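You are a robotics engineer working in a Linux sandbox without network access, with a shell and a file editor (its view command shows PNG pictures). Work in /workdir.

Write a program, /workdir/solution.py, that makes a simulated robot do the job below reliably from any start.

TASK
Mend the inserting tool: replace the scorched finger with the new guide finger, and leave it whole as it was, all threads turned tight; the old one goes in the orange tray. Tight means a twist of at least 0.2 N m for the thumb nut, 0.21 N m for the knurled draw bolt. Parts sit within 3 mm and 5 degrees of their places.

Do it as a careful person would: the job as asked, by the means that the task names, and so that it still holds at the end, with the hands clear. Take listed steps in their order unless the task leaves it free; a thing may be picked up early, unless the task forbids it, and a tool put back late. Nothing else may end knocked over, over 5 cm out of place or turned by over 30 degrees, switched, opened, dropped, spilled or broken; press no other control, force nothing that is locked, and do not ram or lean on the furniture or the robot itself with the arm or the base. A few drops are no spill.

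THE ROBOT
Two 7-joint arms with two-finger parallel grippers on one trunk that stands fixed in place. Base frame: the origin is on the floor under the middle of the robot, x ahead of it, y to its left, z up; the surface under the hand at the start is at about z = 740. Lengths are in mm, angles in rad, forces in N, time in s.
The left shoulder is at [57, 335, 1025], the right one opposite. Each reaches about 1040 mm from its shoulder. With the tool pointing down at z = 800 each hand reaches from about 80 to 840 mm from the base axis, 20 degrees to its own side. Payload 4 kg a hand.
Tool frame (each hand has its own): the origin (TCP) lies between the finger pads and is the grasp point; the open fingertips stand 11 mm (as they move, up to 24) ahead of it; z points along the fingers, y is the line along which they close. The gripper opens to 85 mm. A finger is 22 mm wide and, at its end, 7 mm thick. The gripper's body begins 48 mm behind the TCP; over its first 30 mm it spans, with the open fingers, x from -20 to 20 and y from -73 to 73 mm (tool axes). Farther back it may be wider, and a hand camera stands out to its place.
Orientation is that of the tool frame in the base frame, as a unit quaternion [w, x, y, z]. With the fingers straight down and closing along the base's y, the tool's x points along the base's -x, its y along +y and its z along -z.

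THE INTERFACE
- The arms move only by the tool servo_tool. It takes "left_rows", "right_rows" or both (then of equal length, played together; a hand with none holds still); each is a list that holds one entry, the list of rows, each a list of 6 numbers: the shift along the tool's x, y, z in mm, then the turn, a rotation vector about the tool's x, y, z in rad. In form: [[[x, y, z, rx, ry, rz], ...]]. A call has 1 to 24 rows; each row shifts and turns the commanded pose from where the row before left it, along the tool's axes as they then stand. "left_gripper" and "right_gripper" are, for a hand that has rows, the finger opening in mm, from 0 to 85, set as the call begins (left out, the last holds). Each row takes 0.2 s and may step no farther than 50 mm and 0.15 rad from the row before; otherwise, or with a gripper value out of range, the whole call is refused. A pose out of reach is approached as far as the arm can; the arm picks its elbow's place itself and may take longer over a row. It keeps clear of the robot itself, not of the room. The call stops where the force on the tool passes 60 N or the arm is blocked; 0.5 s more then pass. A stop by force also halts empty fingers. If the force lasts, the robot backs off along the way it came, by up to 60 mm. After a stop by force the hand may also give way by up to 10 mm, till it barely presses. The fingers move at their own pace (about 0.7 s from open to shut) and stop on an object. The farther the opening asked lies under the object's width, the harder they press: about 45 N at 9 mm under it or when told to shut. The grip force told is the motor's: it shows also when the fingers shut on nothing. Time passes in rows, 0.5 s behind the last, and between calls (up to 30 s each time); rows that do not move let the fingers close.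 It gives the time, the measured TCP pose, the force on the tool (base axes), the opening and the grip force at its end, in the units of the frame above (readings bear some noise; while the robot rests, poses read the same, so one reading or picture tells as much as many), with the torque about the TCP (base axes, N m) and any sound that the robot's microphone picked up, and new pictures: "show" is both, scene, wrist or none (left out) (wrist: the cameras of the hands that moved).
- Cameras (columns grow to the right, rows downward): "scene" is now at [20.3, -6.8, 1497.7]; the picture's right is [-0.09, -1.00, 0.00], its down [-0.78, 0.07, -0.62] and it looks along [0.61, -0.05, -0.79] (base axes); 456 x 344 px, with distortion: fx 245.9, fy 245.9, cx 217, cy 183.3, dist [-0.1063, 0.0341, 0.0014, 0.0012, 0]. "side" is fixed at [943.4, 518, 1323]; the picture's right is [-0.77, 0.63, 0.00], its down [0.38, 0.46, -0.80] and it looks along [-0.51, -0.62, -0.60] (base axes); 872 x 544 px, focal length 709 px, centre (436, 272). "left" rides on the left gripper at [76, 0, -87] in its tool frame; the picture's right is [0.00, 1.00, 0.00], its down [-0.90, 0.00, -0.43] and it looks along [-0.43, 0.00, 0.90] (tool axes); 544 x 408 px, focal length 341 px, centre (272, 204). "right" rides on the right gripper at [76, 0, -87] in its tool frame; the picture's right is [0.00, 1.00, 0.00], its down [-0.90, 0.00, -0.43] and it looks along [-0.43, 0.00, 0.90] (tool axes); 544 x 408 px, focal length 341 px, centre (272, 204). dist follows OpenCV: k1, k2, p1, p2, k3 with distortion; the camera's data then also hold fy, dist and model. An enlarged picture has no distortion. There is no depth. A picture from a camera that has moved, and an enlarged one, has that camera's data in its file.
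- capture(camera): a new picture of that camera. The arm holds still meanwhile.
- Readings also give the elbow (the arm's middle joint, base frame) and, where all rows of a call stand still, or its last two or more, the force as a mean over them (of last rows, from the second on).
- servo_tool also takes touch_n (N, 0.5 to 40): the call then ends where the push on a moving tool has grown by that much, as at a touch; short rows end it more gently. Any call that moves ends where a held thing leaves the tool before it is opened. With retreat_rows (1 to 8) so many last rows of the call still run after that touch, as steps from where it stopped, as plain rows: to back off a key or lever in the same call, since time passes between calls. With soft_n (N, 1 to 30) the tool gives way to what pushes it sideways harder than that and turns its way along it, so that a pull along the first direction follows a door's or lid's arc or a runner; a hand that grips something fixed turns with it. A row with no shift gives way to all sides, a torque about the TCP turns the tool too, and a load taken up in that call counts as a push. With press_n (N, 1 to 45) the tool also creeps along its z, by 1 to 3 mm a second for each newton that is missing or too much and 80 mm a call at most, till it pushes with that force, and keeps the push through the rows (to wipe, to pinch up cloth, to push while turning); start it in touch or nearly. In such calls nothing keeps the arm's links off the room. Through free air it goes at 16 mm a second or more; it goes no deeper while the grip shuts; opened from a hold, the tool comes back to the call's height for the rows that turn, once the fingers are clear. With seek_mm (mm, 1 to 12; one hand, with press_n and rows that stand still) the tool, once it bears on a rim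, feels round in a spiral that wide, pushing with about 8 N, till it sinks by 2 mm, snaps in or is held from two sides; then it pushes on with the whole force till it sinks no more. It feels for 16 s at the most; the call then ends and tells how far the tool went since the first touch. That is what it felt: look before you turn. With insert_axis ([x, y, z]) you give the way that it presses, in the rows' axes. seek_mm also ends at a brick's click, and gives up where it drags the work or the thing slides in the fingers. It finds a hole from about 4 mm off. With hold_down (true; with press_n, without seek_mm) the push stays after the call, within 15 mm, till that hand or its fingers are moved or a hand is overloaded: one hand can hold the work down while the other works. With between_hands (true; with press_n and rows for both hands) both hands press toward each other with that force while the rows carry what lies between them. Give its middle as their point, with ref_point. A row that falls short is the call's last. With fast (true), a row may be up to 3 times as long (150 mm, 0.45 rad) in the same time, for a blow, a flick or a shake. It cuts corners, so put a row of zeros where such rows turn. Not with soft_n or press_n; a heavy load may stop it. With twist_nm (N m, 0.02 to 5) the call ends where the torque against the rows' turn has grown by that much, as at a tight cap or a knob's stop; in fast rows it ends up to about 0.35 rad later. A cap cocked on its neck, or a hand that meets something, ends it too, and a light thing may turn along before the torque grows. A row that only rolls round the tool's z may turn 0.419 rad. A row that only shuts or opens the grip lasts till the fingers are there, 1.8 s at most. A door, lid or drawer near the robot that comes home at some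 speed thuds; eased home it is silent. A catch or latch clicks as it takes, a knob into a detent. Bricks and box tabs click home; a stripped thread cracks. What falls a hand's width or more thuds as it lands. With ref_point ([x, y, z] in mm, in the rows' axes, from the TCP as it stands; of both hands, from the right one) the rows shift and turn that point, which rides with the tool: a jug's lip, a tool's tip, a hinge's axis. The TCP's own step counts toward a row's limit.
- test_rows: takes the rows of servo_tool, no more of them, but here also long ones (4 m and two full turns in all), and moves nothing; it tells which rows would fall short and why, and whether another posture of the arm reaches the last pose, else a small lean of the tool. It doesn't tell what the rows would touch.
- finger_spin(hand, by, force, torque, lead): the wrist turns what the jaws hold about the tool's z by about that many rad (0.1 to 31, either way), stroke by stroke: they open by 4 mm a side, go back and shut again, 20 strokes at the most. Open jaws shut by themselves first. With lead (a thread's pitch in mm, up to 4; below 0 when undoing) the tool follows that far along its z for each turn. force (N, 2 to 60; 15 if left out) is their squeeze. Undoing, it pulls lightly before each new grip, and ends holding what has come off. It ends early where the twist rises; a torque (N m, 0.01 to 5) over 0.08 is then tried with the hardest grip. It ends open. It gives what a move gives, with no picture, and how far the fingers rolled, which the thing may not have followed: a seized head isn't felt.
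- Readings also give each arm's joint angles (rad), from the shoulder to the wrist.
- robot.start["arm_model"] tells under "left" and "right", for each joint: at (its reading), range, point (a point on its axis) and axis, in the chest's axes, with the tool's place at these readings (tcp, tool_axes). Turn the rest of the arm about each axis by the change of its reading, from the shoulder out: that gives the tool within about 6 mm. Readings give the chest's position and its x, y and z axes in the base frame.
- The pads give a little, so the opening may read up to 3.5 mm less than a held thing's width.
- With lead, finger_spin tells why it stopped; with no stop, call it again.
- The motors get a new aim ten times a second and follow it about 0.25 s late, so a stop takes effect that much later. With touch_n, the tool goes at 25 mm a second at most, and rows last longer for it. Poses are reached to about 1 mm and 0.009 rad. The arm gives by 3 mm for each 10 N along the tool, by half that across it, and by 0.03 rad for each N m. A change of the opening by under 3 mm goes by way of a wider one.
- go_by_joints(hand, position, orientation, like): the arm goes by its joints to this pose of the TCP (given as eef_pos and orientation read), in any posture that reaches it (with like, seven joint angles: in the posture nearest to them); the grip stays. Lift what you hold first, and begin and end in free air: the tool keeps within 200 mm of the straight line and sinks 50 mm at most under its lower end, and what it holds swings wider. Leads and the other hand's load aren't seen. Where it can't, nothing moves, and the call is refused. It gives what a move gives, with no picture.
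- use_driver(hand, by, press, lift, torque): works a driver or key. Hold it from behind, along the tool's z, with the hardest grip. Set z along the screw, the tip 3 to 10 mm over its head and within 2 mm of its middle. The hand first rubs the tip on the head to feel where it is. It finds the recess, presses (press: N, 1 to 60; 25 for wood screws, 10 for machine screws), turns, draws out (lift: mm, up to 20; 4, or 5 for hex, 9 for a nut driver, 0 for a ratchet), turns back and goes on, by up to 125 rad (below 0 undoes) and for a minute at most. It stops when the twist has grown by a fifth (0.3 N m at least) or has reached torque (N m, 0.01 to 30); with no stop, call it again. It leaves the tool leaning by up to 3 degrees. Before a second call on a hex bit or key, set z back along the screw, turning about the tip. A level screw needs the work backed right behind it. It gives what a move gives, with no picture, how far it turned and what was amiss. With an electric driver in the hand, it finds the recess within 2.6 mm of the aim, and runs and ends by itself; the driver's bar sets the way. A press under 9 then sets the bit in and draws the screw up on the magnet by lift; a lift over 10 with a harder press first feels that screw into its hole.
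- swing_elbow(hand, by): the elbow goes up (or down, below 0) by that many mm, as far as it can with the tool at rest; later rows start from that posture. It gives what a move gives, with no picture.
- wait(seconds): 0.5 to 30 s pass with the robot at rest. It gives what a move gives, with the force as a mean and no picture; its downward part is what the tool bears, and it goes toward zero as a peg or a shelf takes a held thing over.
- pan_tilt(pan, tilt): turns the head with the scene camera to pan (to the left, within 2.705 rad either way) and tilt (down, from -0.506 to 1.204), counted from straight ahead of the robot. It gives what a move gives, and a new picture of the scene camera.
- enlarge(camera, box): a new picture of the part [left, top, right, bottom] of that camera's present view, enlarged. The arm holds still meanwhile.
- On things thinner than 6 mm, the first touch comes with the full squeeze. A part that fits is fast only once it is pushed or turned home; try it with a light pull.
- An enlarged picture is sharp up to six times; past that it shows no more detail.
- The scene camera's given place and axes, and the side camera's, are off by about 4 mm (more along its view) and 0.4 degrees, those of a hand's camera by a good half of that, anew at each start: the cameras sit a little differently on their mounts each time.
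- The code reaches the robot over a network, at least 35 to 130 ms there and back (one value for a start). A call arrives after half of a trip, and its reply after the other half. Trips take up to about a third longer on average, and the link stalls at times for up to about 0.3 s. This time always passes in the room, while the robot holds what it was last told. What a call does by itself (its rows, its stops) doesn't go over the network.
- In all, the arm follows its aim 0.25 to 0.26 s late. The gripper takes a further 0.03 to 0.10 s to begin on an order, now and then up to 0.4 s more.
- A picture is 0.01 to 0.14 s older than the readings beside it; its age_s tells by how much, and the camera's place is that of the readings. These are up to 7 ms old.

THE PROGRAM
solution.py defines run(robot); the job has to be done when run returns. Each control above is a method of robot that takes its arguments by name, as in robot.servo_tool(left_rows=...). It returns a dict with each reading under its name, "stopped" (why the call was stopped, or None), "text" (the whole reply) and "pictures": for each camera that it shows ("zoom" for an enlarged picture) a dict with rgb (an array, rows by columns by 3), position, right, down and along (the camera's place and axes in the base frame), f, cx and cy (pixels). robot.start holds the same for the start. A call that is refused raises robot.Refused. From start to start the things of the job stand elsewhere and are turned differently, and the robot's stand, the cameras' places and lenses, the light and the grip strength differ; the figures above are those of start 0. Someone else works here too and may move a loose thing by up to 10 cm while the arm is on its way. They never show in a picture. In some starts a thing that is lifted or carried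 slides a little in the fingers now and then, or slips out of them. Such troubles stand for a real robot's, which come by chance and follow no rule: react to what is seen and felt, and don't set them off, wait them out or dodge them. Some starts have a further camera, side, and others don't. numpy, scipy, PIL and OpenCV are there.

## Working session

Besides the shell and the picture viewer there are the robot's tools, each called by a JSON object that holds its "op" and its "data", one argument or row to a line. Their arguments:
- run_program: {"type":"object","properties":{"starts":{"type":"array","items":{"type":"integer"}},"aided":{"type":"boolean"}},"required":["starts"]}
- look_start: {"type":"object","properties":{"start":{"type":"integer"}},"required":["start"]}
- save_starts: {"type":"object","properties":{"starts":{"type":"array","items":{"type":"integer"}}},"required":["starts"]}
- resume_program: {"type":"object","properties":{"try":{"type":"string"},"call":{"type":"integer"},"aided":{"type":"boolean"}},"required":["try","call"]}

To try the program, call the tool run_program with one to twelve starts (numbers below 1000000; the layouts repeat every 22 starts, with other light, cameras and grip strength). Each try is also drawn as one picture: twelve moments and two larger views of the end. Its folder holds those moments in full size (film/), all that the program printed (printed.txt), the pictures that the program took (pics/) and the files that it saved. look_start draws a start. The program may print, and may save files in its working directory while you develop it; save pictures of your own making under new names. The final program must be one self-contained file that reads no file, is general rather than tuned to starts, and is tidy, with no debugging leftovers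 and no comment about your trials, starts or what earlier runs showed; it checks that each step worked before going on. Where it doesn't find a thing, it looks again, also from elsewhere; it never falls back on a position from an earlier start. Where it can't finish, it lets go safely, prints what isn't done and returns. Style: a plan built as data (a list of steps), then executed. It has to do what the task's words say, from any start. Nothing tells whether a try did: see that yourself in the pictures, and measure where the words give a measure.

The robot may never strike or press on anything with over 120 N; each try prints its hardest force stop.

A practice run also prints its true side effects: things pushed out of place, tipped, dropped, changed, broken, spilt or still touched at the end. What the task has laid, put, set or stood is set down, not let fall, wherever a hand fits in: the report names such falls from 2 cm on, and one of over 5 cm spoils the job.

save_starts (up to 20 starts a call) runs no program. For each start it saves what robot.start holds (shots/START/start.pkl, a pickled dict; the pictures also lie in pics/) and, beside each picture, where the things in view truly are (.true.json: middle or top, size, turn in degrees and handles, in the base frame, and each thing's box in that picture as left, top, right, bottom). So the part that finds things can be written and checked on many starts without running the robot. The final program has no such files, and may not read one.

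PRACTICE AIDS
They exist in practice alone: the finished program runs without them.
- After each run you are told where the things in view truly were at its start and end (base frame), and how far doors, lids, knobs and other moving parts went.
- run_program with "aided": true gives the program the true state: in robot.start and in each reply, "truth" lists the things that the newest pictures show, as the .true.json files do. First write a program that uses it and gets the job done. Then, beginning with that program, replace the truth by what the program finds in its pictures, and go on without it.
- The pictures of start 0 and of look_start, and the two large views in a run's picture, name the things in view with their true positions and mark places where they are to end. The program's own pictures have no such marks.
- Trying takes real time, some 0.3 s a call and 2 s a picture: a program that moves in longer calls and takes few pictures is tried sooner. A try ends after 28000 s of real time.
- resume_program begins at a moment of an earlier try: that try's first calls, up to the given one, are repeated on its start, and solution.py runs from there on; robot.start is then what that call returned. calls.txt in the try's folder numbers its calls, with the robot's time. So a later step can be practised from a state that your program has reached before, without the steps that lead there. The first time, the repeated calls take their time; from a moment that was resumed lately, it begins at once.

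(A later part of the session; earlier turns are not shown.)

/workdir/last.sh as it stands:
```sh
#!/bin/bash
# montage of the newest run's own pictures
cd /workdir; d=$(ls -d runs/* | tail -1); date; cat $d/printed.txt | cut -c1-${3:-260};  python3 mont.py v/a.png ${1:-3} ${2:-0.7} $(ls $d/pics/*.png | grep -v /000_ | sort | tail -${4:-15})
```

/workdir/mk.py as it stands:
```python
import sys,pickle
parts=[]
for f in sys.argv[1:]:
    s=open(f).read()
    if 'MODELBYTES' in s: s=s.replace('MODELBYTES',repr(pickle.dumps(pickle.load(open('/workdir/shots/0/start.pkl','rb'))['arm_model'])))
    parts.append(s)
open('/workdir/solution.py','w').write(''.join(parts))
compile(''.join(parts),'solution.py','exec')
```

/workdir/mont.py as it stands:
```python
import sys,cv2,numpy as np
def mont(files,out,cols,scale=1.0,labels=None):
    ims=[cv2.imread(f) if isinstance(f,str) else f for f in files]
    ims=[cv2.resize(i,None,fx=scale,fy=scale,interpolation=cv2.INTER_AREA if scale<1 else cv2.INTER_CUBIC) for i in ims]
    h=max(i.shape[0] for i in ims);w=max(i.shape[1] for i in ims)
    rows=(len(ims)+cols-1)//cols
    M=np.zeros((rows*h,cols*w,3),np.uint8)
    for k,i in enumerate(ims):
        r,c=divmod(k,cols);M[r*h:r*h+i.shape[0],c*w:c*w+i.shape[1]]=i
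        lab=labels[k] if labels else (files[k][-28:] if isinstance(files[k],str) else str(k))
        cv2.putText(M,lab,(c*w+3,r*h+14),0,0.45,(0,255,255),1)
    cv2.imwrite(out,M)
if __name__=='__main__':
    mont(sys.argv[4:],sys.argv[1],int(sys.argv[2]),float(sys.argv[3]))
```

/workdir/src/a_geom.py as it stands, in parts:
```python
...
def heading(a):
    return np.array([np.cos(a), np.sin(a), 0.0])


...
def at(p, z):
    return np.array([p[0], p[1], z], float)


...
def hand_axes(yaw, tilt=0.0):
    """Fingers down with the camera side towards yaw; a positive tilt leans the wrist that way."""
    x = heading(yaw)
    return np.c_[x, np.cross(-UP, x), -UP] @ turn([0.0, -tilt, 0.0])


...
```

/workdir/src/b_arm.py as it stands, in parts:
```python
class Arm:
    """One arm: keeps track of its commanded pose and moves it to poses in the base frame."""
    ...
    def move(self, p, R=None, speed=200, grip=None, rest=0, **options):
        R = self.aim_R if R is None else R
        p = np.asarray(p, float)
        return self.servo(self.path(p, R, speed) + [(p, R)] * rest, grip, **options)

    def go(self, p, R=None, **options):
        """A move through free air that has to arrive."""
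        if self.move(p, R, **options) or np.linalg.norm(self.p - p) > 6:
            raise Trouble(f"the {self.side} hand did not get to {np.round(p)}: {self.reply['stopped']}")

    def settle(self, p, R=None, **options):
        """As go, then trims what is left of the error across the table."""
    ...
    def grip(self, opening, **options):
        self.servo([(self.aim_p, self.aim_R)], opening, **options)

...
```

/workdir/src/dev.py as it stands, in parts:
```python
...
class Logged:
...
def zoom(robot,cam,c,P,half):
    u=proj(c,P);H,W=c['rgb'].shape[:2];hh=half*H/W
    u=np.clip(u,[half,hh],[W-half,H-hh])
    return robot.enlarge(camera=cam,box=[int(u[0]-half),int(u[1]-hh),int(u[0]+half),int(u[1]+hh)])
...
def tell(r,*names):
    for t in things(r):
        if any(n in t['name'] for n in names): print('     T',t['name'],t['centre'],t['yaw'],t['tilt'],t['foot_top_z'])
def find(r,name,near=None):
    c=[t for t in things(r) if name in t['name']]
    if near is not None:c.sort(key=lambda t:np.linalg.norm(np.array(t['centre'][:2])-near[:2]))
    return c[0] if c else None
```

```bash
cd /workdir; ./last.sh 4 0.6 230 | head -42; tail -2 runs/018_start0/calls.txt
```

```text
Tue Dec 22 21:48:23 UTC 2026
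  #1 capture side None
  #2 [210.3] servo l rows=1: p [605.   99.4 874.4] lean [-0.2  0. ] yaw -25.0 F [ 0.7 -0.2  0.4] T [-0.02, -0.01, 0.0] op 26.3 0.0 j7 0.194 el [ 329  175 1308]
  #3 [211.3] servo l rows=2: p [605.2 100.2 862.5] lean [-0.2  0. ] yaw -25.0 F [-0.4 -0.5 -0.4] T [0.0, 0.0, 0.02] op 26.3 0.2 j7 0.197 el [ 333  173 1307]
  #4 [212.3] servo l rows=1 gripper=0.0: p [605.2 100.2 862.3] lean [-0.2  0. ] yaw -25.0 F [-0.2 -0.1  0. ] T [0.0, -0.01, 0.0] op 15.9 45.0 j7 0.197 el [ 329  174 1306]
  #5 [213.9] servo l rows=5: p [606.2 100.  929.6] lean [-0.2  0. ] yaw -25.0 F [-0.8  0.3 -2.2] T [0.0, 0.02, -0.01] op 15.9 45.2 j7 0.175 el [ 317  185 1324]
  #6 [215.5] servo l rows=5: p [500.3 251.5 929.8] lean [-0.1 -0.1] yaw -25.0 F [ 0.4  0.3 -2. ] T [0.0, 0.0, 0.0] op 15.9 45.1 j7 0.422 el [ 232  262 1402]
  #7 [216.8] servo l rows=3: p [499.8 252.  831.6] lean [-0.1 -0.1] yaw -25.0 F [ 0.8 -1.  -2. ] T [0.02, 0.01, -0.02] op 15.9 45.4 j7 0.475 el [ 285  253 1371]
  #8 [218.1] servo l rows=5 touch_n=4: p [500.5 251.  824.4] lean [-0.2  0. ] yaw -25.0 F [-0.2 -0.5  0.1] T [0.03, 0.02, 0.0] op 15.9 45.2 j7 0.475 el [ 290  247 1365] stopped in row 4 (left hand): the force on the tool changed b
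     T bronze stripper [501.0, 251.0, 776.0] -91.0 0 [740.0, 811.0]
  #9 [219.2] servo l rows=1 gripper=30.0: p [500.5 251.  824.4] lean [-0.2  0. ] yaw -25.0 F [ 0. -0.  0.] T [-0.03, -0.02, 0.03] op 30.6 0.0 j7 0.475 el [ 290  247 1365]
  #10 [220.3] servo l rows=2 show=wrist: p [499.  249.2 900.2] lean [-0.1 -0.1] yaw -25.0 F [ 0.6  0.3 -0.2] T [-0.01, 0.02, 0.0] op 30.6 0.1 j7 0.421 el [ 245  261 1398]
     T bronze stripper [501.0, 251.0, 776.0] -91.0 0 [740.0, 811.0]
  #11 [221.7] servo l rows=4 show=wrist gripper=38.0: p [603.9 160.8 899.2] lean [-0.3  0.2] yaw -25.0 F [0.2 0.9 0.8] T [-0.04, 0.02, -0.01] op 38.7 0.1 j7 0.276 el [ 321  215 1333]
  #12 [223.2] servo l rows=4: p [603.8 162.7 817. ] lean [-0.2  0. ] yaw -25.0 F [ 0.2 -0.5  0.6] T [0.03, 0.03, 0.02] op 38.7 0.1 j7 0.318 el [ 347  200 1304]
  #13 [224.2] servo l rows=2: p [604.7 161.3 817. ] lean [-0.2  0. ] yaw -25.0 F [ 0.  -0.1 -0.1] T [0.02, -0.02, 0.0] op 38.7 0.0 j7 0.316 el [ 348  199 1302]
  #14 [225.2] servo l rows=2: p [604.8 161.4 817.1] lean [-0.2  0. ] yaw -25.0 F [-0.1  0.3  1. ] T [0.03, -0.02, -0.01] op 38.7 0.0 j7 0.316 el [ 348  199 1302]
  #15 [303.1] finge l by=-31 force=30 lead=-1: p [605.3 162.6 820.3] lean [-0.4 -0.6] yaw 174.7 F [-0.2  0.2 -0.2] T [-0.01, 0.02, 0.0] op 38.7 0.1 j7 -2.847 el [ 331  113 1267] fingers rolled: -16.057 strokes: 6
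[([605.0, 162.0, 801.0], 109.0), ([605.0, 38.0, 799.0], -90.0)]
  #16 [373.4] finge l by=-31 force=30 lead=-1: p [605.4 162.2 823.1] lean [ 0.1 -0. ] yaw 174.4 F [ 0.1 -0.  -0.1] T [0.01, 0.01, 0.0] op 38.0 0.1 j7 -2.875 el [ 327  121 1274] fingers rolled: -12.566 strokes: 5
[([605.0, 162.0, 803.0], 101.0), ([605.0, 38.0, 799.0], -90.0)]
  #17 [441.3] finge l by=-31 force=30 lead=-1: p [604.9 162.5 831.3] lean [-0.  -0.2] yaw 174.0 F [-0.1  0.4 -0.2] T [0.01, 0.0, 0.03] op 25.4 44.7 j7 -2.883 el [ 327  129 1276] fingers rolled: -12.566 strokes: 5 stopped: it has c
[([604.0, 162.0, 809.0], 100.0), ([605.0, 38.0, 799.0], -90.0)]
  #18 enlarge side [401, 356, 541, 443]
  #19 [442.3] servo l rows=1 gripper=0.0: p [604.9 162.5 831.2] lean [-0.  -0.2] yaw 174.0 F [-0.2 -0.1 -0.4] T [-0.03, 0.0, 0.0] op 25.4 44.8 j7 -2.883 el [ 327  129 1276]
  #20 [443.7] servo l rows=4 show=wrist: p [604.6 162.1 890.9] lean [-0.  -0.2] yaw 174.0 F [-0.3  0.  -0.7] T [-0.01, 0.0, 0.01] op 25.4 45.0 j7 -2.927 el [ 309  134 1303]
  #21 enlarge side [401, 356, 541, 443]
  #22 [449.2] servo l rows=24: p [562.1 294.5 890. ] lean [ 0. -0.] yaw -16.8 F [0.  0.1 0.3] T [0.02, -0.01, 0.03] op 25.4 45.1 j7 0.197 el [ 300  326 1372]
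  #23 [450.1] servo l rows=1: p [559.8 300.2 890. ] lean [-0.1  0.1] yaw -24.6 F [-0.6 -1.3 -0.5] T [0.01, -0.02, 0.01] op 25.4 44.7 j7 0.323 el [ 299  335 1369]
  #24 [451.3] servo l rows=3: p [560.  299.6 775.8] lean [-0.1  0.1] yaw -24.6 F [-0.5 -0.2 -0.2] T [0.0, 0.03, 0.01] op 25.4 44.2 j7 0.305 el [ 357  329 1321]
  #25 [452.5] servo l rows=5 touch_n=4: p [559.6 299.7 770.5] lean [-0.1  0.1] yaw -24.6 F [-0.1  1.1  0.3] T [-0.01, 0.01, 0.01] op 25.4 44.6 j7 0.305 el [ 359  331 1320] stopped in row 3 (left hand): the force on the tool change
  #26 [453.6] servo l rows=1 gripper=40.0: p [559.5 299.7 770.5] lean [-0.1  0.1] yaw -24.6 F [-0.1 -0.1  0.1] T [0.03, 0.0, 0.02] op 40.1 0.1 j7 0.305 el [ 359  331 1320]
  #27 [455.0] servo l rows=4 show=wrist: p [561.3 300.1 900.2] lean [0.  0.1] yaw -24.6 F [ 0.1  0.6 -0.3] T [0.04, 0.03, 0.01] op 40.1 0.1 j7 0.323 el [ 297  338 1373]
     T thumb nut [560.0, 299.0, 748.0] -99.0 0 [740.0, 757.0]
     T thumb nut [605.0, 38.0, 799.0] -90.0 0 [790.0, 807.0]
  #28 [457.0] servo l rows=7 show=wrist gripper=38.0: p [603.   37.3 900.9] lean [0.1 0.3] yaw -25.0 F [-0.8 -0.3 -0.2] T [-0.03, -0.01, 0.02] op 38.2 0.0 j7 -0.098 el [ 344  193 1299]
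  #29 [458.5] servo l rows=4: p [603.   38.7 815.7] lean [0.  0.1] yaw -25.0 F [-0.1 -0.1  1.3] T [-0.01, 0.0, 0.0] op 38.2 0.0 j7 -0.098 el [ 368  184 1274]
  #30 [459.5] servo l rows=2: p [604.   37.6 816.5] lean [0.  0.1] yaw -25.0 F [ 0.4 -1.2 -0.3] T [-0.01, 0.02, 0.02] op 38.2 0.0 j7 -0.099 el [ 369  184 1273]
  #31 [460.6] servo l rows=2: p [604.8  38.7 816.4] lean [0.  0.1] yaw -25.3 F [0.3 0.1 0.5] T [0.01, -0.02, -0.01] op 38.2 0.1 j7 -0.091 el [ 369  184 1273]
  #32 [537.7] finge l by=-31 force=30 lead=-1: p [604.7  38.3 819.3] lean [0. 0.] yaw 154.3 F [ 0.2 -0.1 -0.1] T [-0.01, 0.0, -0.03] op 38.2 0.0 j7 -2.848 el [ 316   90 1251] fingers rolled: -15.708 strokes: 6
[([560.0, 299.0, 748.0], -99.0), ([605.0, 38.0, 801.0], 89.0)]
  #33 [607.6] finge l by=-31 force=30 lead=-1: p [604.4  38.6 822.6] lean [-0.4 -0.6] yaw 154.2 F [ 0.1  0.2 -0. ] T [0.01, -0.01, 0.0] op 38.2 0.0 j7 -2.845 el [ 318   91 1254] fingers rolled: -12.566 strokes: 5
90 687.0 s servo_tool
91 688.5 s servo_tool
```

View /workdir/v/a.png

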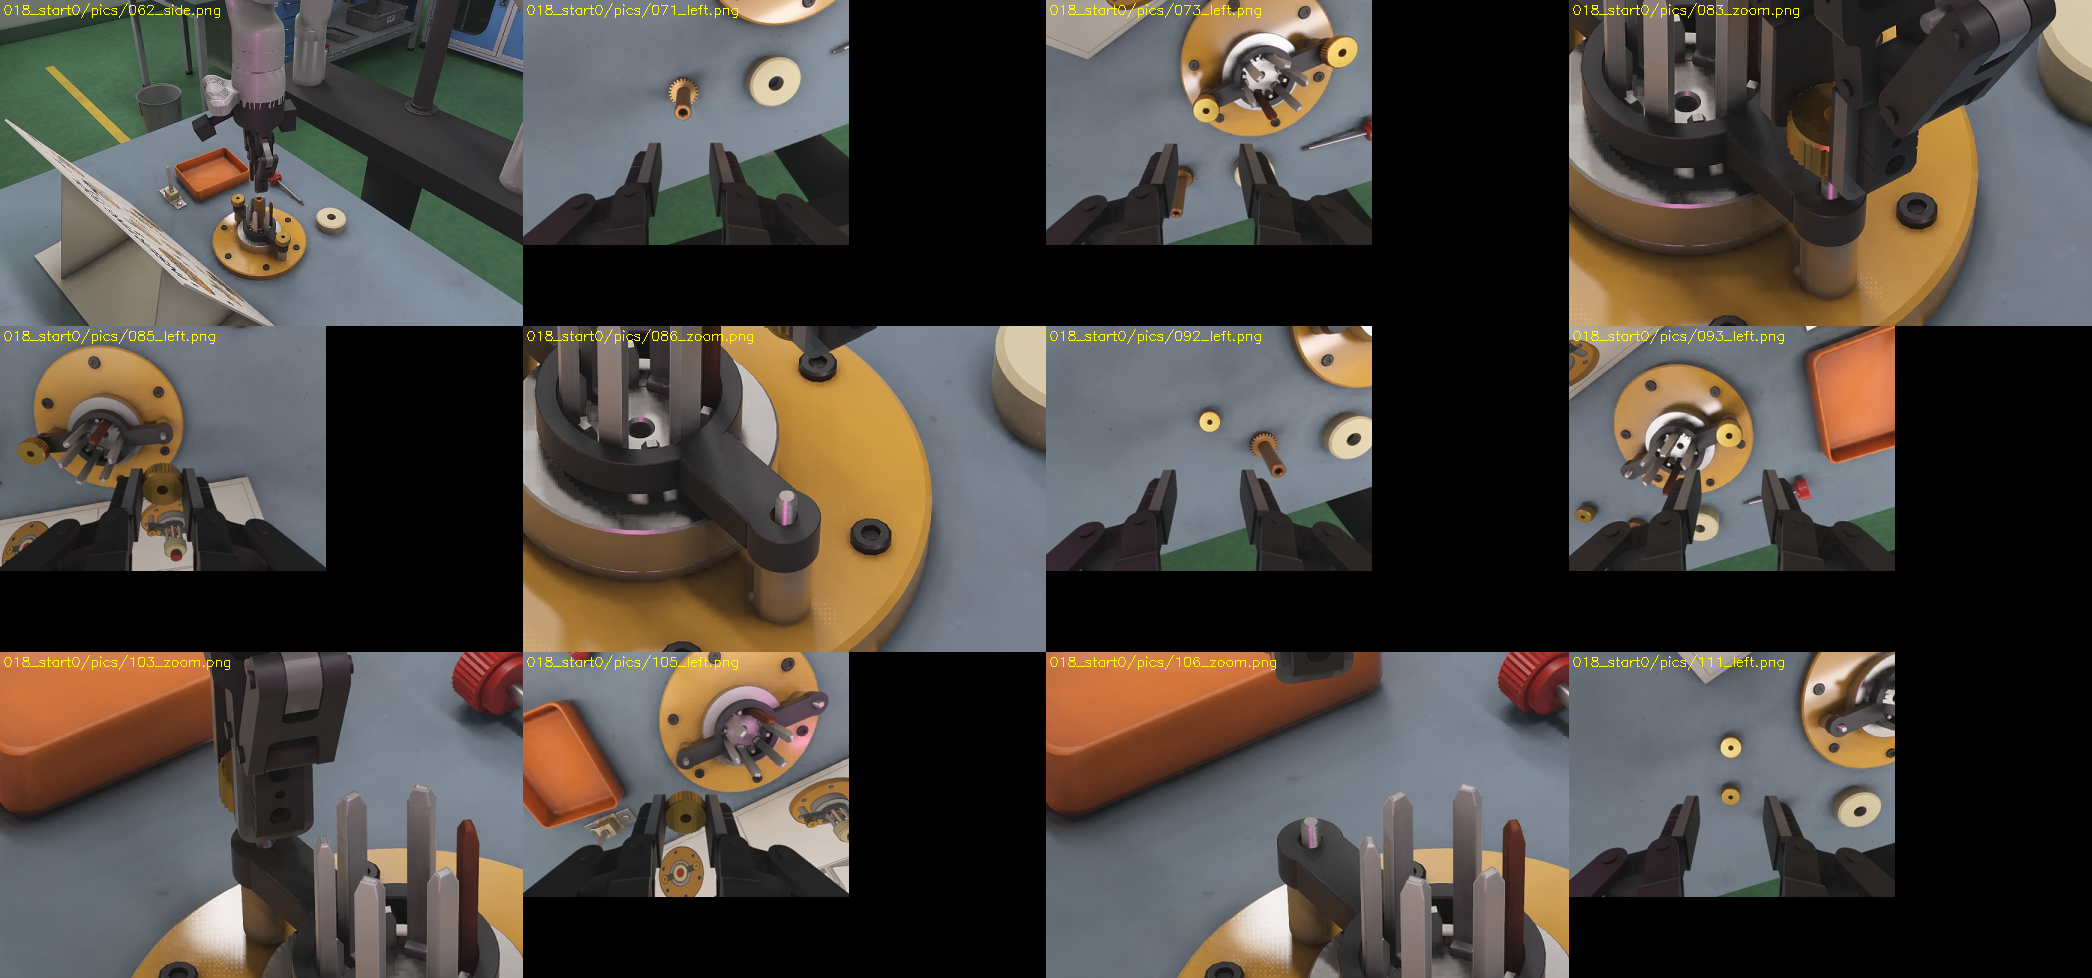

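```bash
cd /workdir; cat > e10.py <<'E'
def run(robot):
    robot=Logged(robot);L=Arm(robot,'left');side=robot.capture(camera='side')['pictures']['side']
    C=np.array([605,100,0.]);d=np.radians
    R=hand_axes(d(-90))
    L.go(at(C,900),R,grip=74,show='wrist');L.settle(at(C,860));L.settle(at(C,799),speed=80);L.grip(0)
    zoom(robot,'side',side,at(C,800),90)
    L.go(at(C,870),speed=40,show='wrist');tell(L.reply,'ring')
    zoom(robot,'side',side,at(C,800),90)
    P=np.array([530,390,0.])
    L.go(at(C,890));L.go(at(P,890));L.go(at(P,770));L.move(at(P,750),touch_n=4,speed=25);L.grip(74);L.go(at(P,900),show='wrist')
    tell(L.reply,'ring')
    a=d(150);F=C+heading(a)*20
    R=hand_axes(a-d(90)-d(180))
    L.go(at(F,900),R,grip=14,show='wrist');L.settle(at(F,870));L.settle(at(F,835),speed=60);L.grip(0)
    tell(zoom(robot,'side',side,at(C,800),70),'scorch')
    L.go(at(F,865),speed=40,show='wrist');tell(zoom(robot,'side',side,at(C,790),60),'scorch')
    L.go(at(F,930),show='wrist');tell(L.reply,'scorch')
    robot.enlarge(camera='left',box=[182,120,362,255])
    T=np.array([564,-111,0.])
    L.go(at(T,930));L.go(at(T,830));L.move(at(T,810),touch_n=3,speed=25);tell(zoom(robot,'side',side,at(T,790),100),'scorch')
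    L.grip(30);L.go(at(T,900),show='wrist');tell(L.reply,'scorch')
E
python3 mk.py src/a_geom.py src/b_arm.py src/dev.py e10.py
```

```text
(no output)
```

{"op": "resume_program", "data": {
  "try": "runs/018_start0",
  "call": 91,
  "aided": true
}}

```text
start 0: the program ran to its end; ended at 726 s after 32 calls; force stops 0; side effects: none; picture: runs/019_start0/film.png
truly, at the start (base frame, mm): guide finger middle [605.0, 80.0, 797.0], turned -90.0 degrees; guide finger middle [622.0, 90.0, 797.0], turned -30.0 degrees; guide finger middle [622.0, 110.0, 797.0], turned 30.0 degrees; guide finger middle [605.0, 120.0, 797.0], turned 90.0 degrees; guide finger middle [665.0, -110.0, 783.0], turned -90.0 degrees; guide finger middle [588.0, 90.0, 797.0], turned -150.0 degrees; clamp ring middle [605.0, 100.0, 784.0], turned -90.0 degrees; bronze stripper middle [605.0, 100.0, 814.0], turned -90.0 degrees; guide cap middle [605.0, 100.0, 839.0], turned -90.0 degrees; thumb nut middle [605.0, 162.0, 798.0], turned -90.0 degrees; thumb nut middle [605.0, 38.0, 799.0], turned -90.0 degrees; knurled draw bolt middle [605.0, 100.0, 818.0], turned -90.0 degrees; scorched finger middle [588.0, 110.0, 797.0], turned 150.0 degrees; orange tray top [564.0, -111.0, 744.0], turned -5.0 degrees; orange tray middle [564.0, -111.0, 755.0], turned -5.0 degrees; inserting tool leaflet middle [814.0, 70.0, 873.0], turned -83.0 degrees
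truly, at the end (base frame, mm): guide finger middle [605.0, 80.0, 797.0], turned -90.0 degrees; guide finger middle [622.0, 90.0, 797.0], turned -30.0 degrees; guide finger middle [622.0, 110.0, 797.0], turned 30.0 degrees; guide finger middle [605.0, 120.0, 797.0], turned 90.0 degrees; guide finger middle [665.0, -110.0, 783.0], turned -90.0 degrees; guide finger middle [588.0, 90.0, 797.0], turned -150.0 degrees; clamp ring middle [531.0, 391.0, 746.0], turned -90.0 degrees; bronze stripper middle [501.0, 251.0, 776.0], turned -91.0 degrees; guide cap middle [470.0, 151.0, 750.0], turned -90.0 degrees; thumb nut middle [560.0, 299.0, 748.0], turned -99.0 degrees; thumb nut middle [621.0, 271.0, 748.0], turned -98.0 degrees; knurled draw bolt middle [471.0, 30.0, 749.0], turned -2.0 degrees; scorched finger middle [564.0, -111.0, 783.0], turned 150.0 degrees; orange tray top [564.0, -111.0, 744.0], turned -5.0 degrees; orange tray middle [564.0, -111.0, 755.0], turned -5.0 degrees; inserting tool leaflet middle [814.0, 70.0, 873.0], turned -83.0 degrees
 [ 368  294 1308]
  #18 [712.5] servo l rows=4: p [587.  110.  834.3] lean [-0.  -0.2] yaw -120.5 F [ 0.  -0.1  0.1] T [-0.01, -0.01, 0.01] op 14.1 0.0 j7 1.414 el [ 380  289 1295]
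  #19 [713.5] servo l rows=2: p [587.2 110.8 834. ] lean [-0.  -0.2] yaw -120.5 F [0.4 0.3 0.2] T [-0.01, 0.03, 0.02] op 14.1 0.0 j7 1.415 el [ 380  294 1292]
  #20 [714.5] servo l rows=2: p [588.3 109.9 833.7] lean [-0.  -0.2] yaw -120.4 F [-0.8  0.1  0. ] T [0.0, 0.02, 0.01] op 14.1 0.0 j7 1.415 el [ 382  291 1298]
  #21 [715.7] servo l rows=1 gripper=0.0: p [588.  110.  834.7] lean [-0.1 -0.2] yaw -119.9 F [-0.2  0.4  0.2] T [0.01, 0.02, -0.02] op 4.9 42.0 j7 1.408 el [ 383  291 1296]
  #22 enlarge side [362, 322, 502, 409]
     T scorched finger [588.0, 110.0, 797.0] 150.0 0 [759.0, 836.0]
  #23 [717.3] servo l rows=4 show=wrist: p [589.  109.7 864.9] lean [-0.1 -0.2] yaw -119.9 F [-0.7  0.8  0.2] T [0.0, -0.01, 0.02] op 4.9 42.3 j7 1.424 el [ 372  296 1307]
  #24 enlarge side [372, 335, 492, 410]
     T scorched finger [589.0, 110.0, 828.0] 150.0 0 [789.0, 866.0]
  #25 [718.4] servo l rows=2 show=wrist: p [587.5 111.5 929.9] lean [-0.1 -0.2] yaw -120.0 F [-0.9  0.5 -0.5] T [-0.02, 0.0, 0.02] op 4.9 42.3 j7 1.456 el [ 351  299 1328]
     T scorched finger [588.0, 111.0, 893.0] 150.0 0 [854.0, 931.0]
  #26 enlarge left [182, 120, 362, 255]
  #27 [720.4] servo l rows=6: p [ 563.3 -110.7  928.6] lean [-0.   0.3] yaw -120.2 F [0.4 0.4 0.6] T [-0.03, 0.0, 0.0] op 4.9 42.2 j7 1.244 el [ 360  128 1240]
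  #28 [721.6] servo l rows=3: p [ 563.6 -113.2  830.1] lean [0.1 0.1] yaw -120.3 F [-0.1  0.6 -0.1] T [0.02, -0.01, -0.02] op 4.9 42.5 j7 1.204 el [ 378  129 1215]
  #29 [723.2] servo l rows=5 touch_n=3: p [ 564.2 -111.6  819.9] lean [-0.1  0.1] yaw -120.2 F [0.4 0.5 0. ] T [0.03, 0.05, -0.01] op 4.9 42.0 j7 1.203 el [ 380  130 1212] stopped in row 4 (left hand): the force on the tool changed by as much as was asked; the commanded pose now lies on the row's line
  #30 enlarge side [252, 205, 452, 329]
     T scorched finger [564.0, -111.0, 783.0] 150.0 0 [744.0, 821.0]
  #31 [724.4] servo l rows=1 gripper=30.0: p [ 564.2 -111.7  819.8] lean [-0.1  0.1] yaw -120.2 F [-0.   0.4  0.2] T [0.01, -0.03, -0.03] op 29.8 0.0 j7 1.203 el [ 380  130 1212]
  #32 [725.6] servo l rows=3 show=wrist: p [ 562.7 -111.8  900.3] lean [0. 0.] yaw -120.3 F [-0.1 -0.4 -1. ] T [-0.01, -0.04, -0.04] op 29.8 0.1 j7 1.232 el [ 364  130 1235]
     T scorched finger [564.0, -111.0, 783.0] 150.0 0 [744.0, 821.0]
```

```bash
cd /workdir; ./last.sh 4 0.7 230 | head -42; tail -2 $(ls -d runs/* | tail -1)/calls.txt
```

```text
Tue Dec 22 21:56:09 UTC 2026
  #1 capture side None
  #2 [691.2] servo l rows=9 show=wrist gripper=74.0: p [603.9  98.9 900.9] lean [-0.3  0. ] yaw -90.0 F [0.3 0.6 0. ] T [-0.04, 0.0, -0.02] op 74.4 0.1 j7 0.99 el [ 362  266 1312]
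  #3 [692.4] servo l rows=3: p [605.1  99.7 861.9] lean [-0.2 -0.1] yaw -89.8 F [ 0.7  0.5 -0.2] T [0.01, 0.0, -0.02] op 74.4 0.0 j7 0.979 el [ 370  264 1300]
  #4 [694.1] servo l rows=5: p [604.   98.8 800.2] lean [-0.2 -0.1] yaw -89.8 F [-0.5 -0.3  0. ] T [-0.03, -0.02, 0.02] op 74.4 0.1 j7 0.956 el [ 392  261 1276]
  #5 [695.1] servo l rows=2: p [605.   99.9 800. ] lean [-0.2 -0.1] yaw -89.8 F [-0.5 -0.1  0. ] T [0.0, 0.0, -0.02] op 74.0 0.1 j7 0.958 el [ 392  261 1276]
  #6 [696.9] servo l rows=1 gripper=0.0: p [604.9  99.8 800.2] lean [-0.2 -0.1] yaw -89.8 F [ 0.  -0.   0.1] T [0.0, 0.02, -0.01] op 58.8 44.7 j7 0.958 el [ 392  261 1276]
  #7 enlarge side [342, 310, 522, 422]
  #8 [699.4] servo l rows=9 show=wrist: p [605.  100.1 869.5] lean [-0.2 -0.1] yaw -89.8 F [ 1.1  0.1 -1.3] T [-0.01, 0.02, 0.01] op 58.8 44.1 j7 0.983 el [ 365  266 1303]
     T clamp ring [605.0, 100.0, 853.0] -90.0 0 [847.0, 860.0]
  #9 enlarge side [342, 310, 522, 422]
  #10 [700.4] servo l rows=1: p [604.5 100.9 889.3] lean [-0.2 -0.1] yaw -89.8 F [-0.2 -0.2 -2.3] T [0.01, 0.0, 0.0] op 58.8 44.0 j7 0.99 el [ 363  270 1312]
  #11 [702.6] servo l rows=8: p [530.5 390.7 889.3] lean [-0.2 -0.2] yaw -89.8 F [ 0.1  0.1 -1.1] T [0.05, 0.0, 0.01] op 58.8 44.4 j7 1.47 el [ 270  424 1376]
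  #12 [703.8] servo l rows=3: p [530.  391.5 770.3] lean [-0.2 -0.1] yaw -89.8 F [ 0.2 -0.2 -1.9] T [-0.02, -0.01, -0.02] op 58.8 44.4 j7 1.389 el [ 337  433 1323]
  #13 [705.2] servo l rows=5 touch_n=4: p [530.8 390.1 762.2] lean [-0.2 -0.1] yaw -89.8 F [ 0.6 -0.5 -0.2] T [-0.01, 0.03, 0.01] op 58.8 44.7 j7 1.381 el [ 342  435 1319] stopped in row 4 (left hand): the force on the tool change
  #14 [706.2] servo l rows=1 gripper=74.0: p [530.8 390.1 762.2] lean [-0.2 -0.1] yaw -89.8 F [ 0.1 -0.1  0.2] T [0.03, 0.03, 0.02] op 74.2 0.1 j7 1.381 el [ 342  435 1319]
  #15 [707.8] servo l rows=4 show=wrist: p [530.  386.6 899.4] lean [-0.2 -0.1] yaw -89.8 F [-0.1 -0.1  0.7] T [-0.02, 0.0, 0.0] op 74.2 0.0 j7 1.459 el [ 269  423 1378]
     T clamp ring [531.0, 391.0, 746.0] -90.0 0 [740.0, 752.0]
  #16 [710.0] servo l rows=8 show=wrist gripper=14.0: p [586.9 111.3 899.5] lean [-0.1 -0.1] yaw -120.5 F [ 0.2 -0.2  0.9] T [-0.02, 0.02, -0.01] op 14.1 0.1 j7 1.447 el [ 360  295 1316]
  #17 [711.1] servo l rows=2: p [587.1 110.6 870.9] lean [-0.  -0.2] yaw -120.5 F [-0.2 -0.8  0.2] T [0.03, -0.01, -0.01] op 14.1 0.1 j7 1.433 el [ 368  294 1308]
  #18 [712.5] servo l rows=4: p [587.  110.  834.3] lean [-0.  -0.2] yaw -120.5 F [ 0.  -0.1  0.1] T [-0.01, -0.01, 0.01] op 14.1 0.0 j7 1.414 el [ 380  289 1295]
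  #19 [713.5] servo l rows=2: p [587.2 110.8 834. ] lean [-0.  -0.2] yaw -120.5 F [0.4 0.3 0.2] T [-0.01, 0.03, 0.02] op 14.1 0.0 j7 1.415 el [ 380  294 1292]
  #20 [714.5] servo l rows=2: p [588.3 109.9 833.7] lean [-0.  -0.2] yaw -120.4 F [-0.8  0.1  0. ] T [0.0, 0.02, 0.01] op 14.1 0.0 j7 1.415 el [ 382  291 1298]
  #21 [715.7] servo l rows=1 gripper=0.0: p [588.  110.  834.7] lean [-0.1 -0.2] yaw -119.9 F [-0.2  0.4  0.2] T [0.01, 0.02, -0.02] op 4.9 42.0 j7 1.408 el [ 383  291 1296]
  #22 enlarge side [362, 322, 502, 409]
     T scorched finger [588.0, 110.0, 797.0] 150.0 0 [759.0, 836.0]
  #23 [717.3] servo l rows=4 show=wrist: p [589.  109.7 864.9] lean [-0.1 -0.2] yaw -119.9 F [-0.7  0.8  0.2] T [0.0, -0.01, 0.02] op 4.9 42.3 j7 1.424 el [ 372  296 1307]
  #24 enlarge side [372, 335, 492, 410]
     T scorched finger [589.0, 110.0, 828.0] 150.0 0 [789.0, 866.0]
  #25 [718.4] servo l rows=2 show=wrist: p [587.5 111.5 929.9] lean [-0.1 -0.2] yaw -120.0 F [-0.9  0.5 -0.5] T [-0.02, 0.0, 0.02] op 4.9 42.3 j7 1.456 el [ 351  299 1328]
     T scorched finger [588.0, 111.0, 893.0] 150.0 0 [854.0, 931.0]
  #26 enlarge left [182, 120, 362, 255]
  #27 [720.4] servo l rows=6: p [ 563.3 -110.7  928.6] lean [-0.   0.3] yaw -120.2 F [0.4 0.4 0.6] T [-0.03, 0.0, 0.0] op 4.9 42.2 j7 1.244 el [ 360  128 1240]
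  #28 [721.6] servo l rows=3: p [ 563.6 -113.2  830.1] lean [0.1 0.1] yaw -120.3 F [-0.1  0.6 -0.1] T [0.02, -0.01, -0.02] op 4.9 42.5 j7 1.204 el [ 378  129 1215]
  #29 [723.2] servo l rows=5 touch_n=3: p [ 564.2 -111.6  819.9] lean [-0.1  0.1] yaw -120.2 F [0.4 0.5 0. ] T [0.03, 0.05, -0.01] op 4.9 42.0 j7 1.203 el [ 380  130 1212] stopped in row 4 (left hand): the force on the tool change
  #30 enlarge side [252, 205, 452, 329]
     T scorched finger [564.0, -111.0, 783.0] 150.0 0 [744.0, 821.0]
  #31 [724.4] servo l rows=1 gripper=30.0: p [ 564.2 -111.7  819.8] lean [-0.1  0.1] yaw -120.2 F [-0.   0.4  0.2] T [0.01, -0.03, -0.03] op 29.8 0.0 j7 1.203 el [ 380  130 1212]
  #32 [725.6] servo l rows=3 show=wrist: p [ 562.7 -111.8  900.3] lean [0. 0.] yaw -120.3 F [-0.1 -0.4 -1. ] T [-0.01, -0.04, -0.04] op 29.8 0.1 j7 1.232 el [ 364  130 1235]
     T scorched finger [564.0, -111.0, 783.0] 150.0 0 [744.0, 821.0]
122 724.4 s servo_tool
123 725.6 s servo_tool
```

View /workdir/v/a.png

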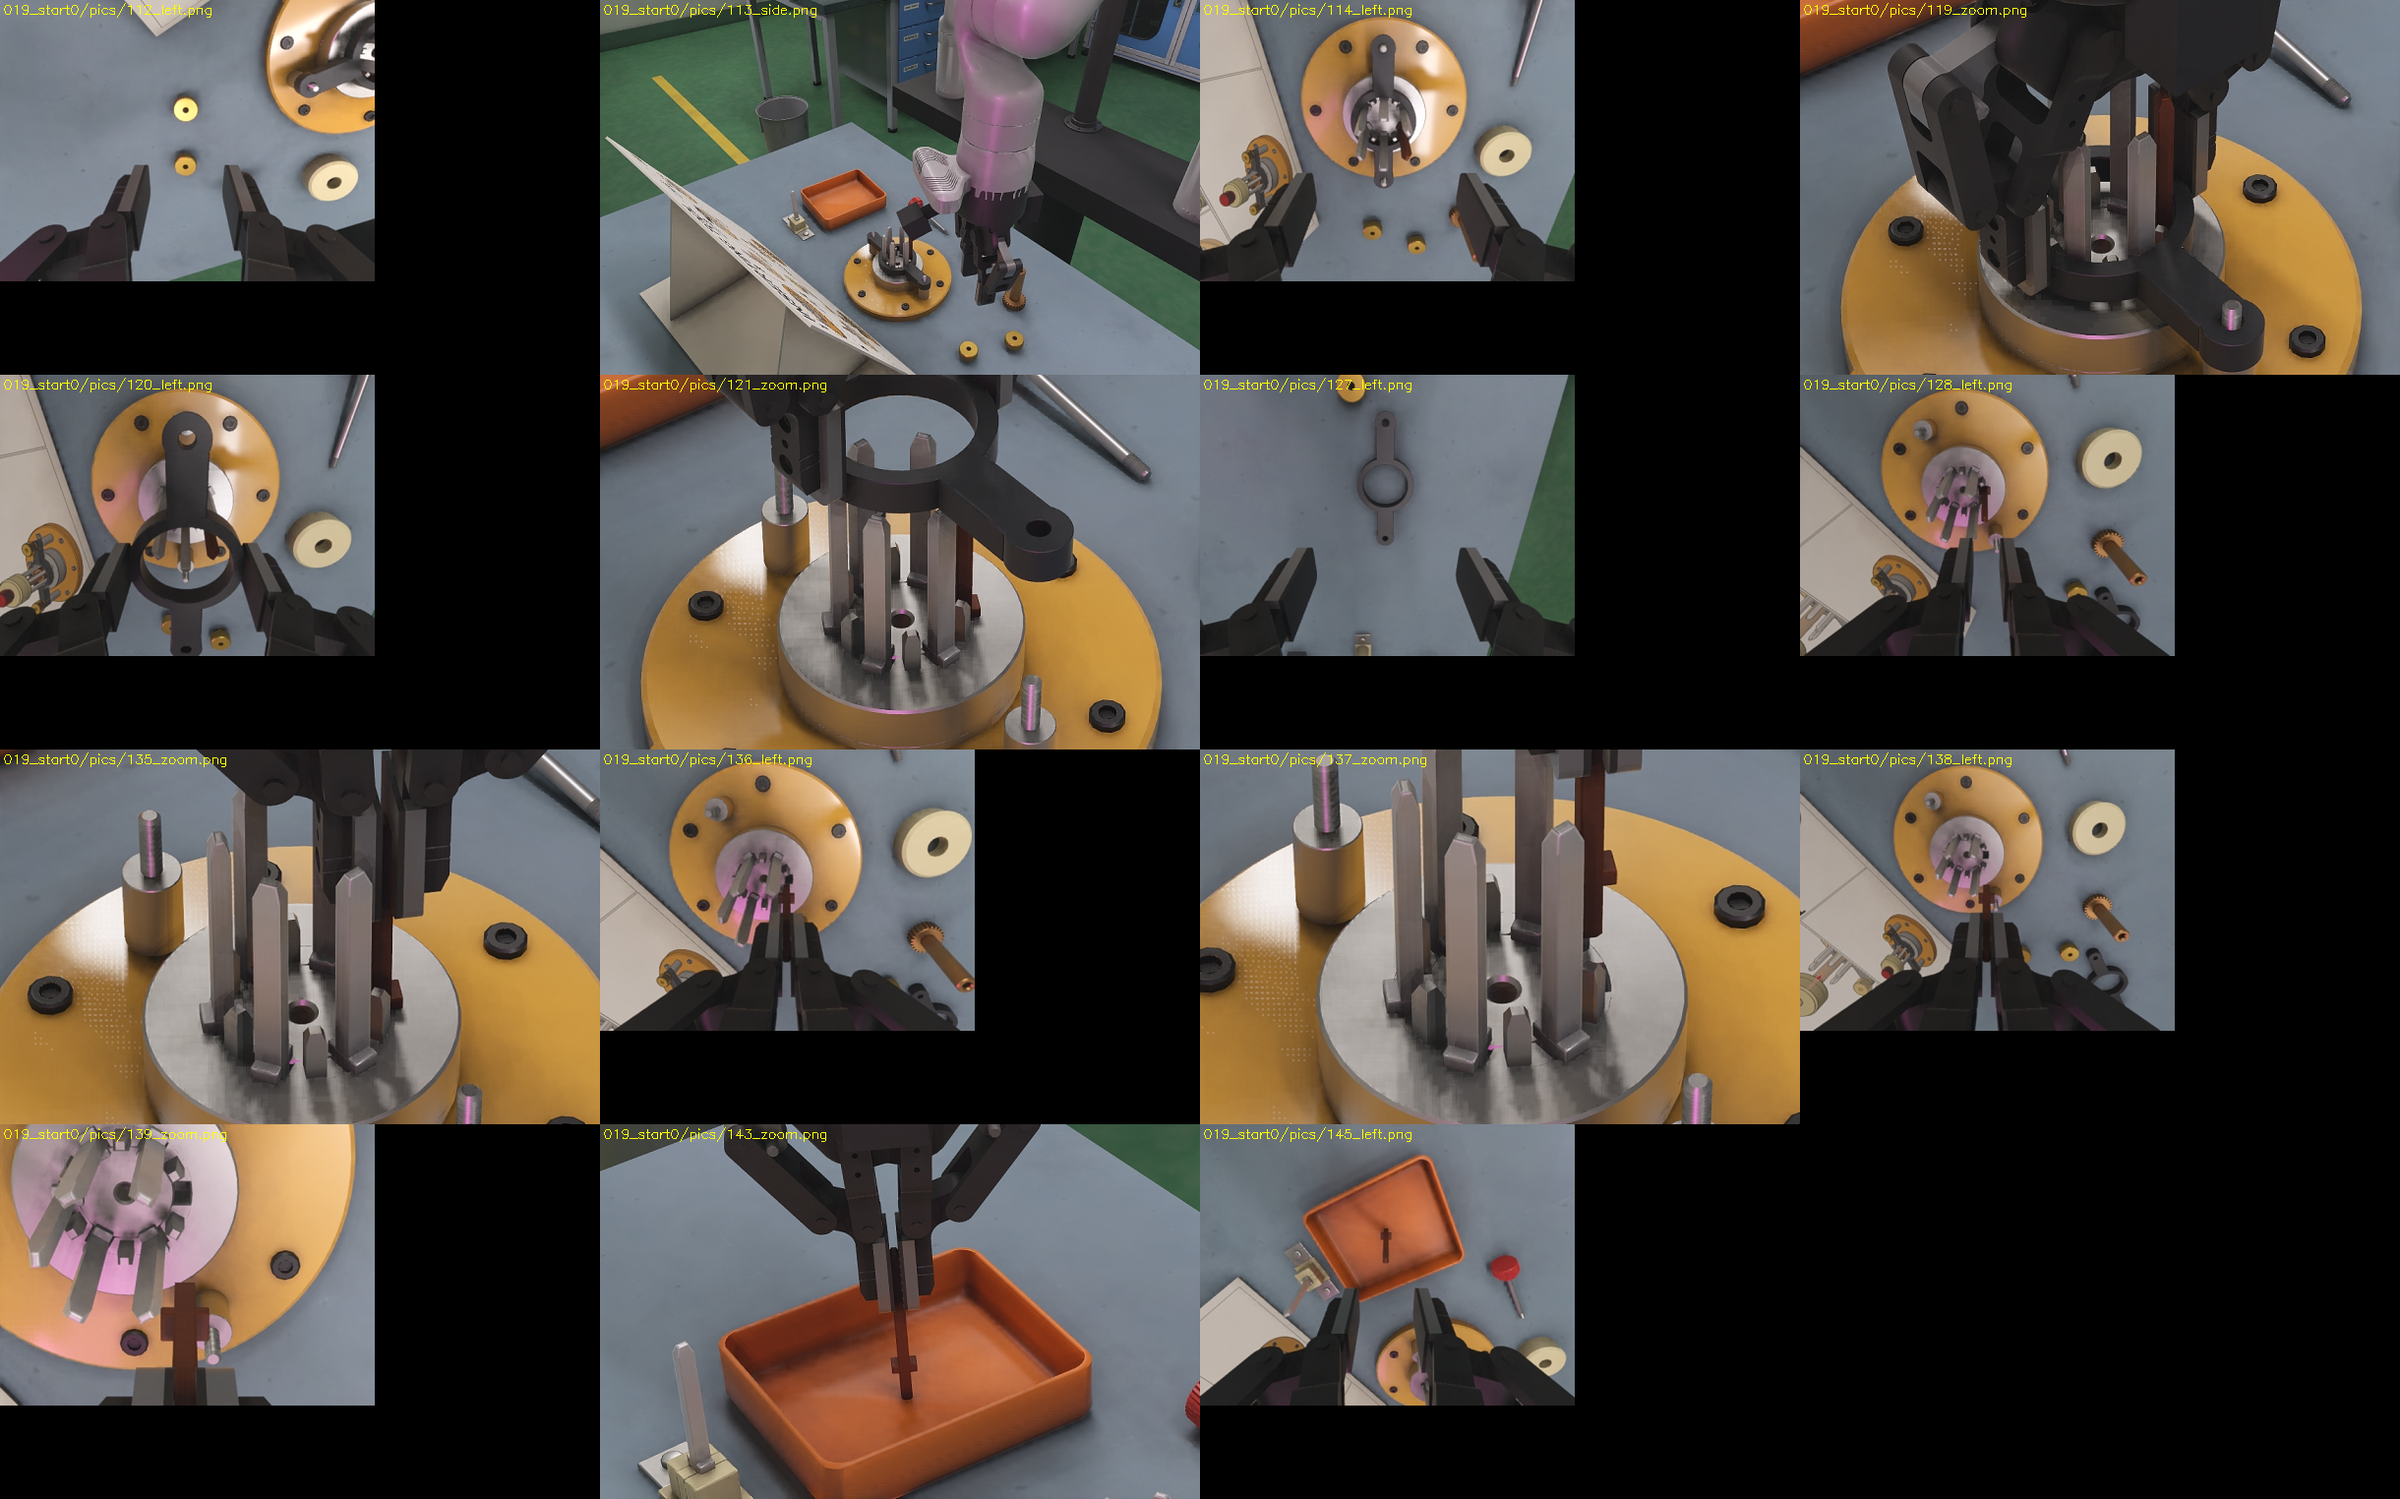

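```bash
cd /workdir; cat > e11.py <<'E'
def run(robot):
    lg=Logged(robot);L=Arm(lg,'left');A=Arm(lg,'right');side=lg.capture(camera='side')['pictures']['side']
    C=np.array([605,100,0.]);d=np.radians
    L.go(at(L.p,1000));L.go(np.array([330,480,1080.]),hand_axes(d(30)))
    S=np.array([665,-110,0.]);off=7
    R=hand_axes(d(90));G=S+heading(d(-90))*off
    A.go(at(G,890),R,grip=18,show='wrist');lg.enlarge(camera='right',box=[182,100,362,235])
    A.settle(at(G,821));A.grip(0);A.go(at(G,900),speed=80,show='wrist');lg.enlarge(camera='right',box=[182,100,362,235])
    a=d(150);F=C+heading(a)*(20+off);R=hand_axes(d(-30))
    A.go(at(G,940));A.go(at(F,940),R);A.settle(at(F,870),show='wrist');lg.enlarge(camera='right',box=[182,100,362,235])
    A.robot=robot
    for o in [(0,0),(1,0),(-1,0),(0,1),(0,-1),(2,0),(-2,0),(0,2),(0,-2),(3,0),(0,3),(0,0)]:
        P=F+heading(a)*o[0]+heading(a+np.pi/2)*o[1]
        A.settle(at(P,856));e=A.p-P+heading(a)*o[0]+heading(a+np.pi/2)*o[1]
        t=find(A.reply,'guide finger',F)
        A.move(at(P,830),speed=25,touch_n=6)
        t2=find(A.reply,'guide finger',F)
        print(o,'true off',np.array([e@heading(a),e@heading(a+np.pi/2)]),'z',A.p[2],'F',A.force,t['centre'],t['tilt'],t2['centre'],t2['tilt'],t2['yaw'],(A.reply['stopped'] or '')[:50])
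    A.robot=lg
    zoom(lg,'side',side,at(C,800),70)
    A.grip(16);A.go(at(F,900),show='wrist');zoom(lg,'side',side,at(C,800),70)
    A.go(at(A.p,1000));A.go(np.array([330,-480,1080.]),hand_axes(d(-30)))
E
python3 mk.py src/a_geom.py src/b_arm.py src/dev.py e11.py
```

```text
(no output)
```

{"op": "resume_program", "data": {
  "try": "runs/019_start0",
  "call": 123,
  "aided": true
}}

```text
start 0: the program ran to its end; ended at 804 s after 53 calls; force stops 0; side effects: none; picture: runs/020_start0/film.png
truly, at the start (base frame, mm): guide finger middle [605.0, 80.0, 797.0], turned -90.0 degrees; guide finger middle [622.0, 90.0, 797.0], turned -30.0 degrees; guide finger middle [622.0, 110.0, 797.0], turned 30.0 degrees; guide finger middle [605.0, 120.0, 797.0], turned 90.0 degrees; guide finger middle [665.0, -110.0, 783.0], turned -90.0 degrees; guide finger middle [588.0, 90.0, 797.0], turned -150.0 degrees; clamp ring middle [605.0, 100.0, 784.0], turned -90.0 degrees; bronze stripper middle [605.0, 100.0, 814.0], turned -90.0 degrees; guide cap middle [605.0, 100.0, 839.0], turned -90.0 degrees; thumb nut middle [605.0, 162.0, 798.0], turned -90.0 degrees; thumb nut middle [605.0, 38.0, 799.0], turned -90.0 degrees; knurled draw bolt middle [605.0, 100.0, 818.0], turned -90.0 degrees; scorched finger middle [588.0, 110.0, 797.0], turned 150.0 degrees; orange tray top [564.0, -111.0, 744.0], turned -5.0 degrees; orange tray middle [564.0, -111.0, 755.0], turned -5.0 degrees; inserting tool leaflet middle [814.0, 70.0, 873.0], turned -83.0 degrees
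truly, at the end (base frame, mm): guide finger middle [605.0, 80.0, 797.0], turned -90.0 degrees; guide finger middle [622.0, 90.0, 797.0], turned -30.0 degrees; guide finger middle [622.0, 110.0, 797.0], turned 30.0 degrees; guide finger middle [605.0, 120.0, 797.0], turned 90.0 degrees; guide finger middle [588.0, 110.0, 797.0], turned 150.0 degrees; guide finger middle [588.0, 90.0, 797.0], turned -150.0 degrees; clamp ring middle [531.0, 391.0, 746.0], turned -90.0 degrees; bronze stripper middle [501.0, 251.0, 776.0], turned -91.0 degrees; guide cap middle [470.0, 151.0, 750.0], turned -90.0 degrees; thumb nut middle [560.0, 299.0, 748.0], turned -99.0 degrees; thumb nut middle [621.0, 271.0, 748.0], turned -98.0 degrees; knurled draw bolt middle [471.0, 30.0, 749.0], turned -2.0 degrees; scorched finger middle [564.0, -111.0, 783.0], turned 150.0 degrees; orange tray top [564.0, -111.0, 744.0], turned -5.0 degrees
he to
(1, 0) true off [ 0.9 -0.5] z 835.4 F [ 0.2  0.9 -1.1] [588.0, 111.0, 817.0] 0 [588.0, 110.0, 797.0] 0 150.0 stopped in row 6 (right hand): the force on the to
(-1, 0) true off [-1.2  0. ] z 835.2 F [-0.9 -0.4  0.4] [589.0, 109.0, 817.0] 0 [588.0, 110.0, 797.0] 0 150.0 stopped in row 6 (right hand): the force on the to
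(0, 1) true off [0.2 1.1] z 835.3 F [0.7 0.9 0.7] [587.0, 109.0, 818.0] 0 [587.0, 110.0, 797.0] 1 150.0 stopped in row 6 (right hand): the force on the to
(0, -1) true off [ 0.4 -1. ] z 835.4 F [-1.9 -0.6  1.4] [588.0, 111.0, 819.0] 0 [588.0, 110.0, 797.0] 0 150.0 stopped in row 6 (right hand): the force on the to
(2, 0) true off [ 2.1 -0.6] z 835.4 F [ 1.8 -1.8  1. ] [586.0, 112.0, 817.0] 0 [587.0, 111.0, 797.0] 0 150.0 stopped in row 6 (right hand): the force on the to
(-2, 0) true off [-2.2 -0.2] z 850.9 F [-1.7  0.1  0.4] [590.0, 109.0, 817.0] 0 [590.0, 109.0, 813.0] 0 150.0 stopped in row 4 (right hand): the force on the to
(0, 2) true off [0.1 2.3] z 835.5 F [0.9 3.  0.5] [586.0, 108.0, 818.0] 0 [587.0, 110.0, 797.0] 1 150.0 stopped in row 6 (right hand): the force on the to
(0, -2) true off [-0.6 -1.7] z 850.8 F [-0.2  0.2  1.4] [589.0, 111.0, 817.0] 0 [589.0, 112.0, 813.0] 0 150.0 stopped in row 4 (right hand): the force on the to
(3, 0) true off [ 3.2 -0. ] z 850.8 F [-1.2  0.3  0.3] [585.0, 112.0, 818.0] 0 [586.0, 112.0, 813.0] 0 150.0 stopped in row 4 (right hand): the force on the to
(0, 3) true off [-0.2  3.2] z 850.8 F [-0.4 -0.6 -0.7] [587.0, 107.0, 817.0] 0 [587.0, 108.0, 813.0] 0 150.0 stopped in row 4 (right hand): the force on the to
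(0, 0) true off [-0.2  0.4] z 835.3 F [ 0.3 -0.8  0. ] [588.0, 110.0, 817.0] 0 [588.0, 110.0, 797.0] 0 150.0 stopped in row 6 (right hand): the force on the to
  #16 enlarge side [362, 322, 502, 409]
  #17 [793.5] servo r rows=1 gripper=16.0: p [581.4 113.8 835.2] lean [0.3 0.3] yaw -30.0 F [-0.  -0.3  0.2] T [0.01, 0.03, 0.01] op 16.0 0.1 j7 -1.234 el [ 351  -93 1214]
  #18 [794.5] servo r rows=2 show=wrist: p [581.5 113.7 899.8] lean [0.3 0.4] yaw -30.0 F [ 0.3  0.2 -0.1] T [0.03, 0.03, 0.0] op 16.0 0.0 j7 -1.23 el [ 347  -99 1230]
  #19 enlarge side [362, 322, 502, 409]
  #20 [799.3] servo r rows=3: p [580.2 112.8 998.8] lean [0.7 0.5] yaw -30.1 F [-0.4 -0.1 -1.5] T [-0.03, 0.01, 0.0] op 16.0 0.0 j7 -1.22 el [ 357  -80 1190]
  #21 [803.7] servo r rows=17: p [ 330.7 -481.9 1082.3] lean [0.1 0.4] yaw -30.0 F [-0.7 -0.1  0.3] T [0.0, -0.02, 0.05] op 16.0 0.1 j7 0.161 el [  86 -294 1443]
```

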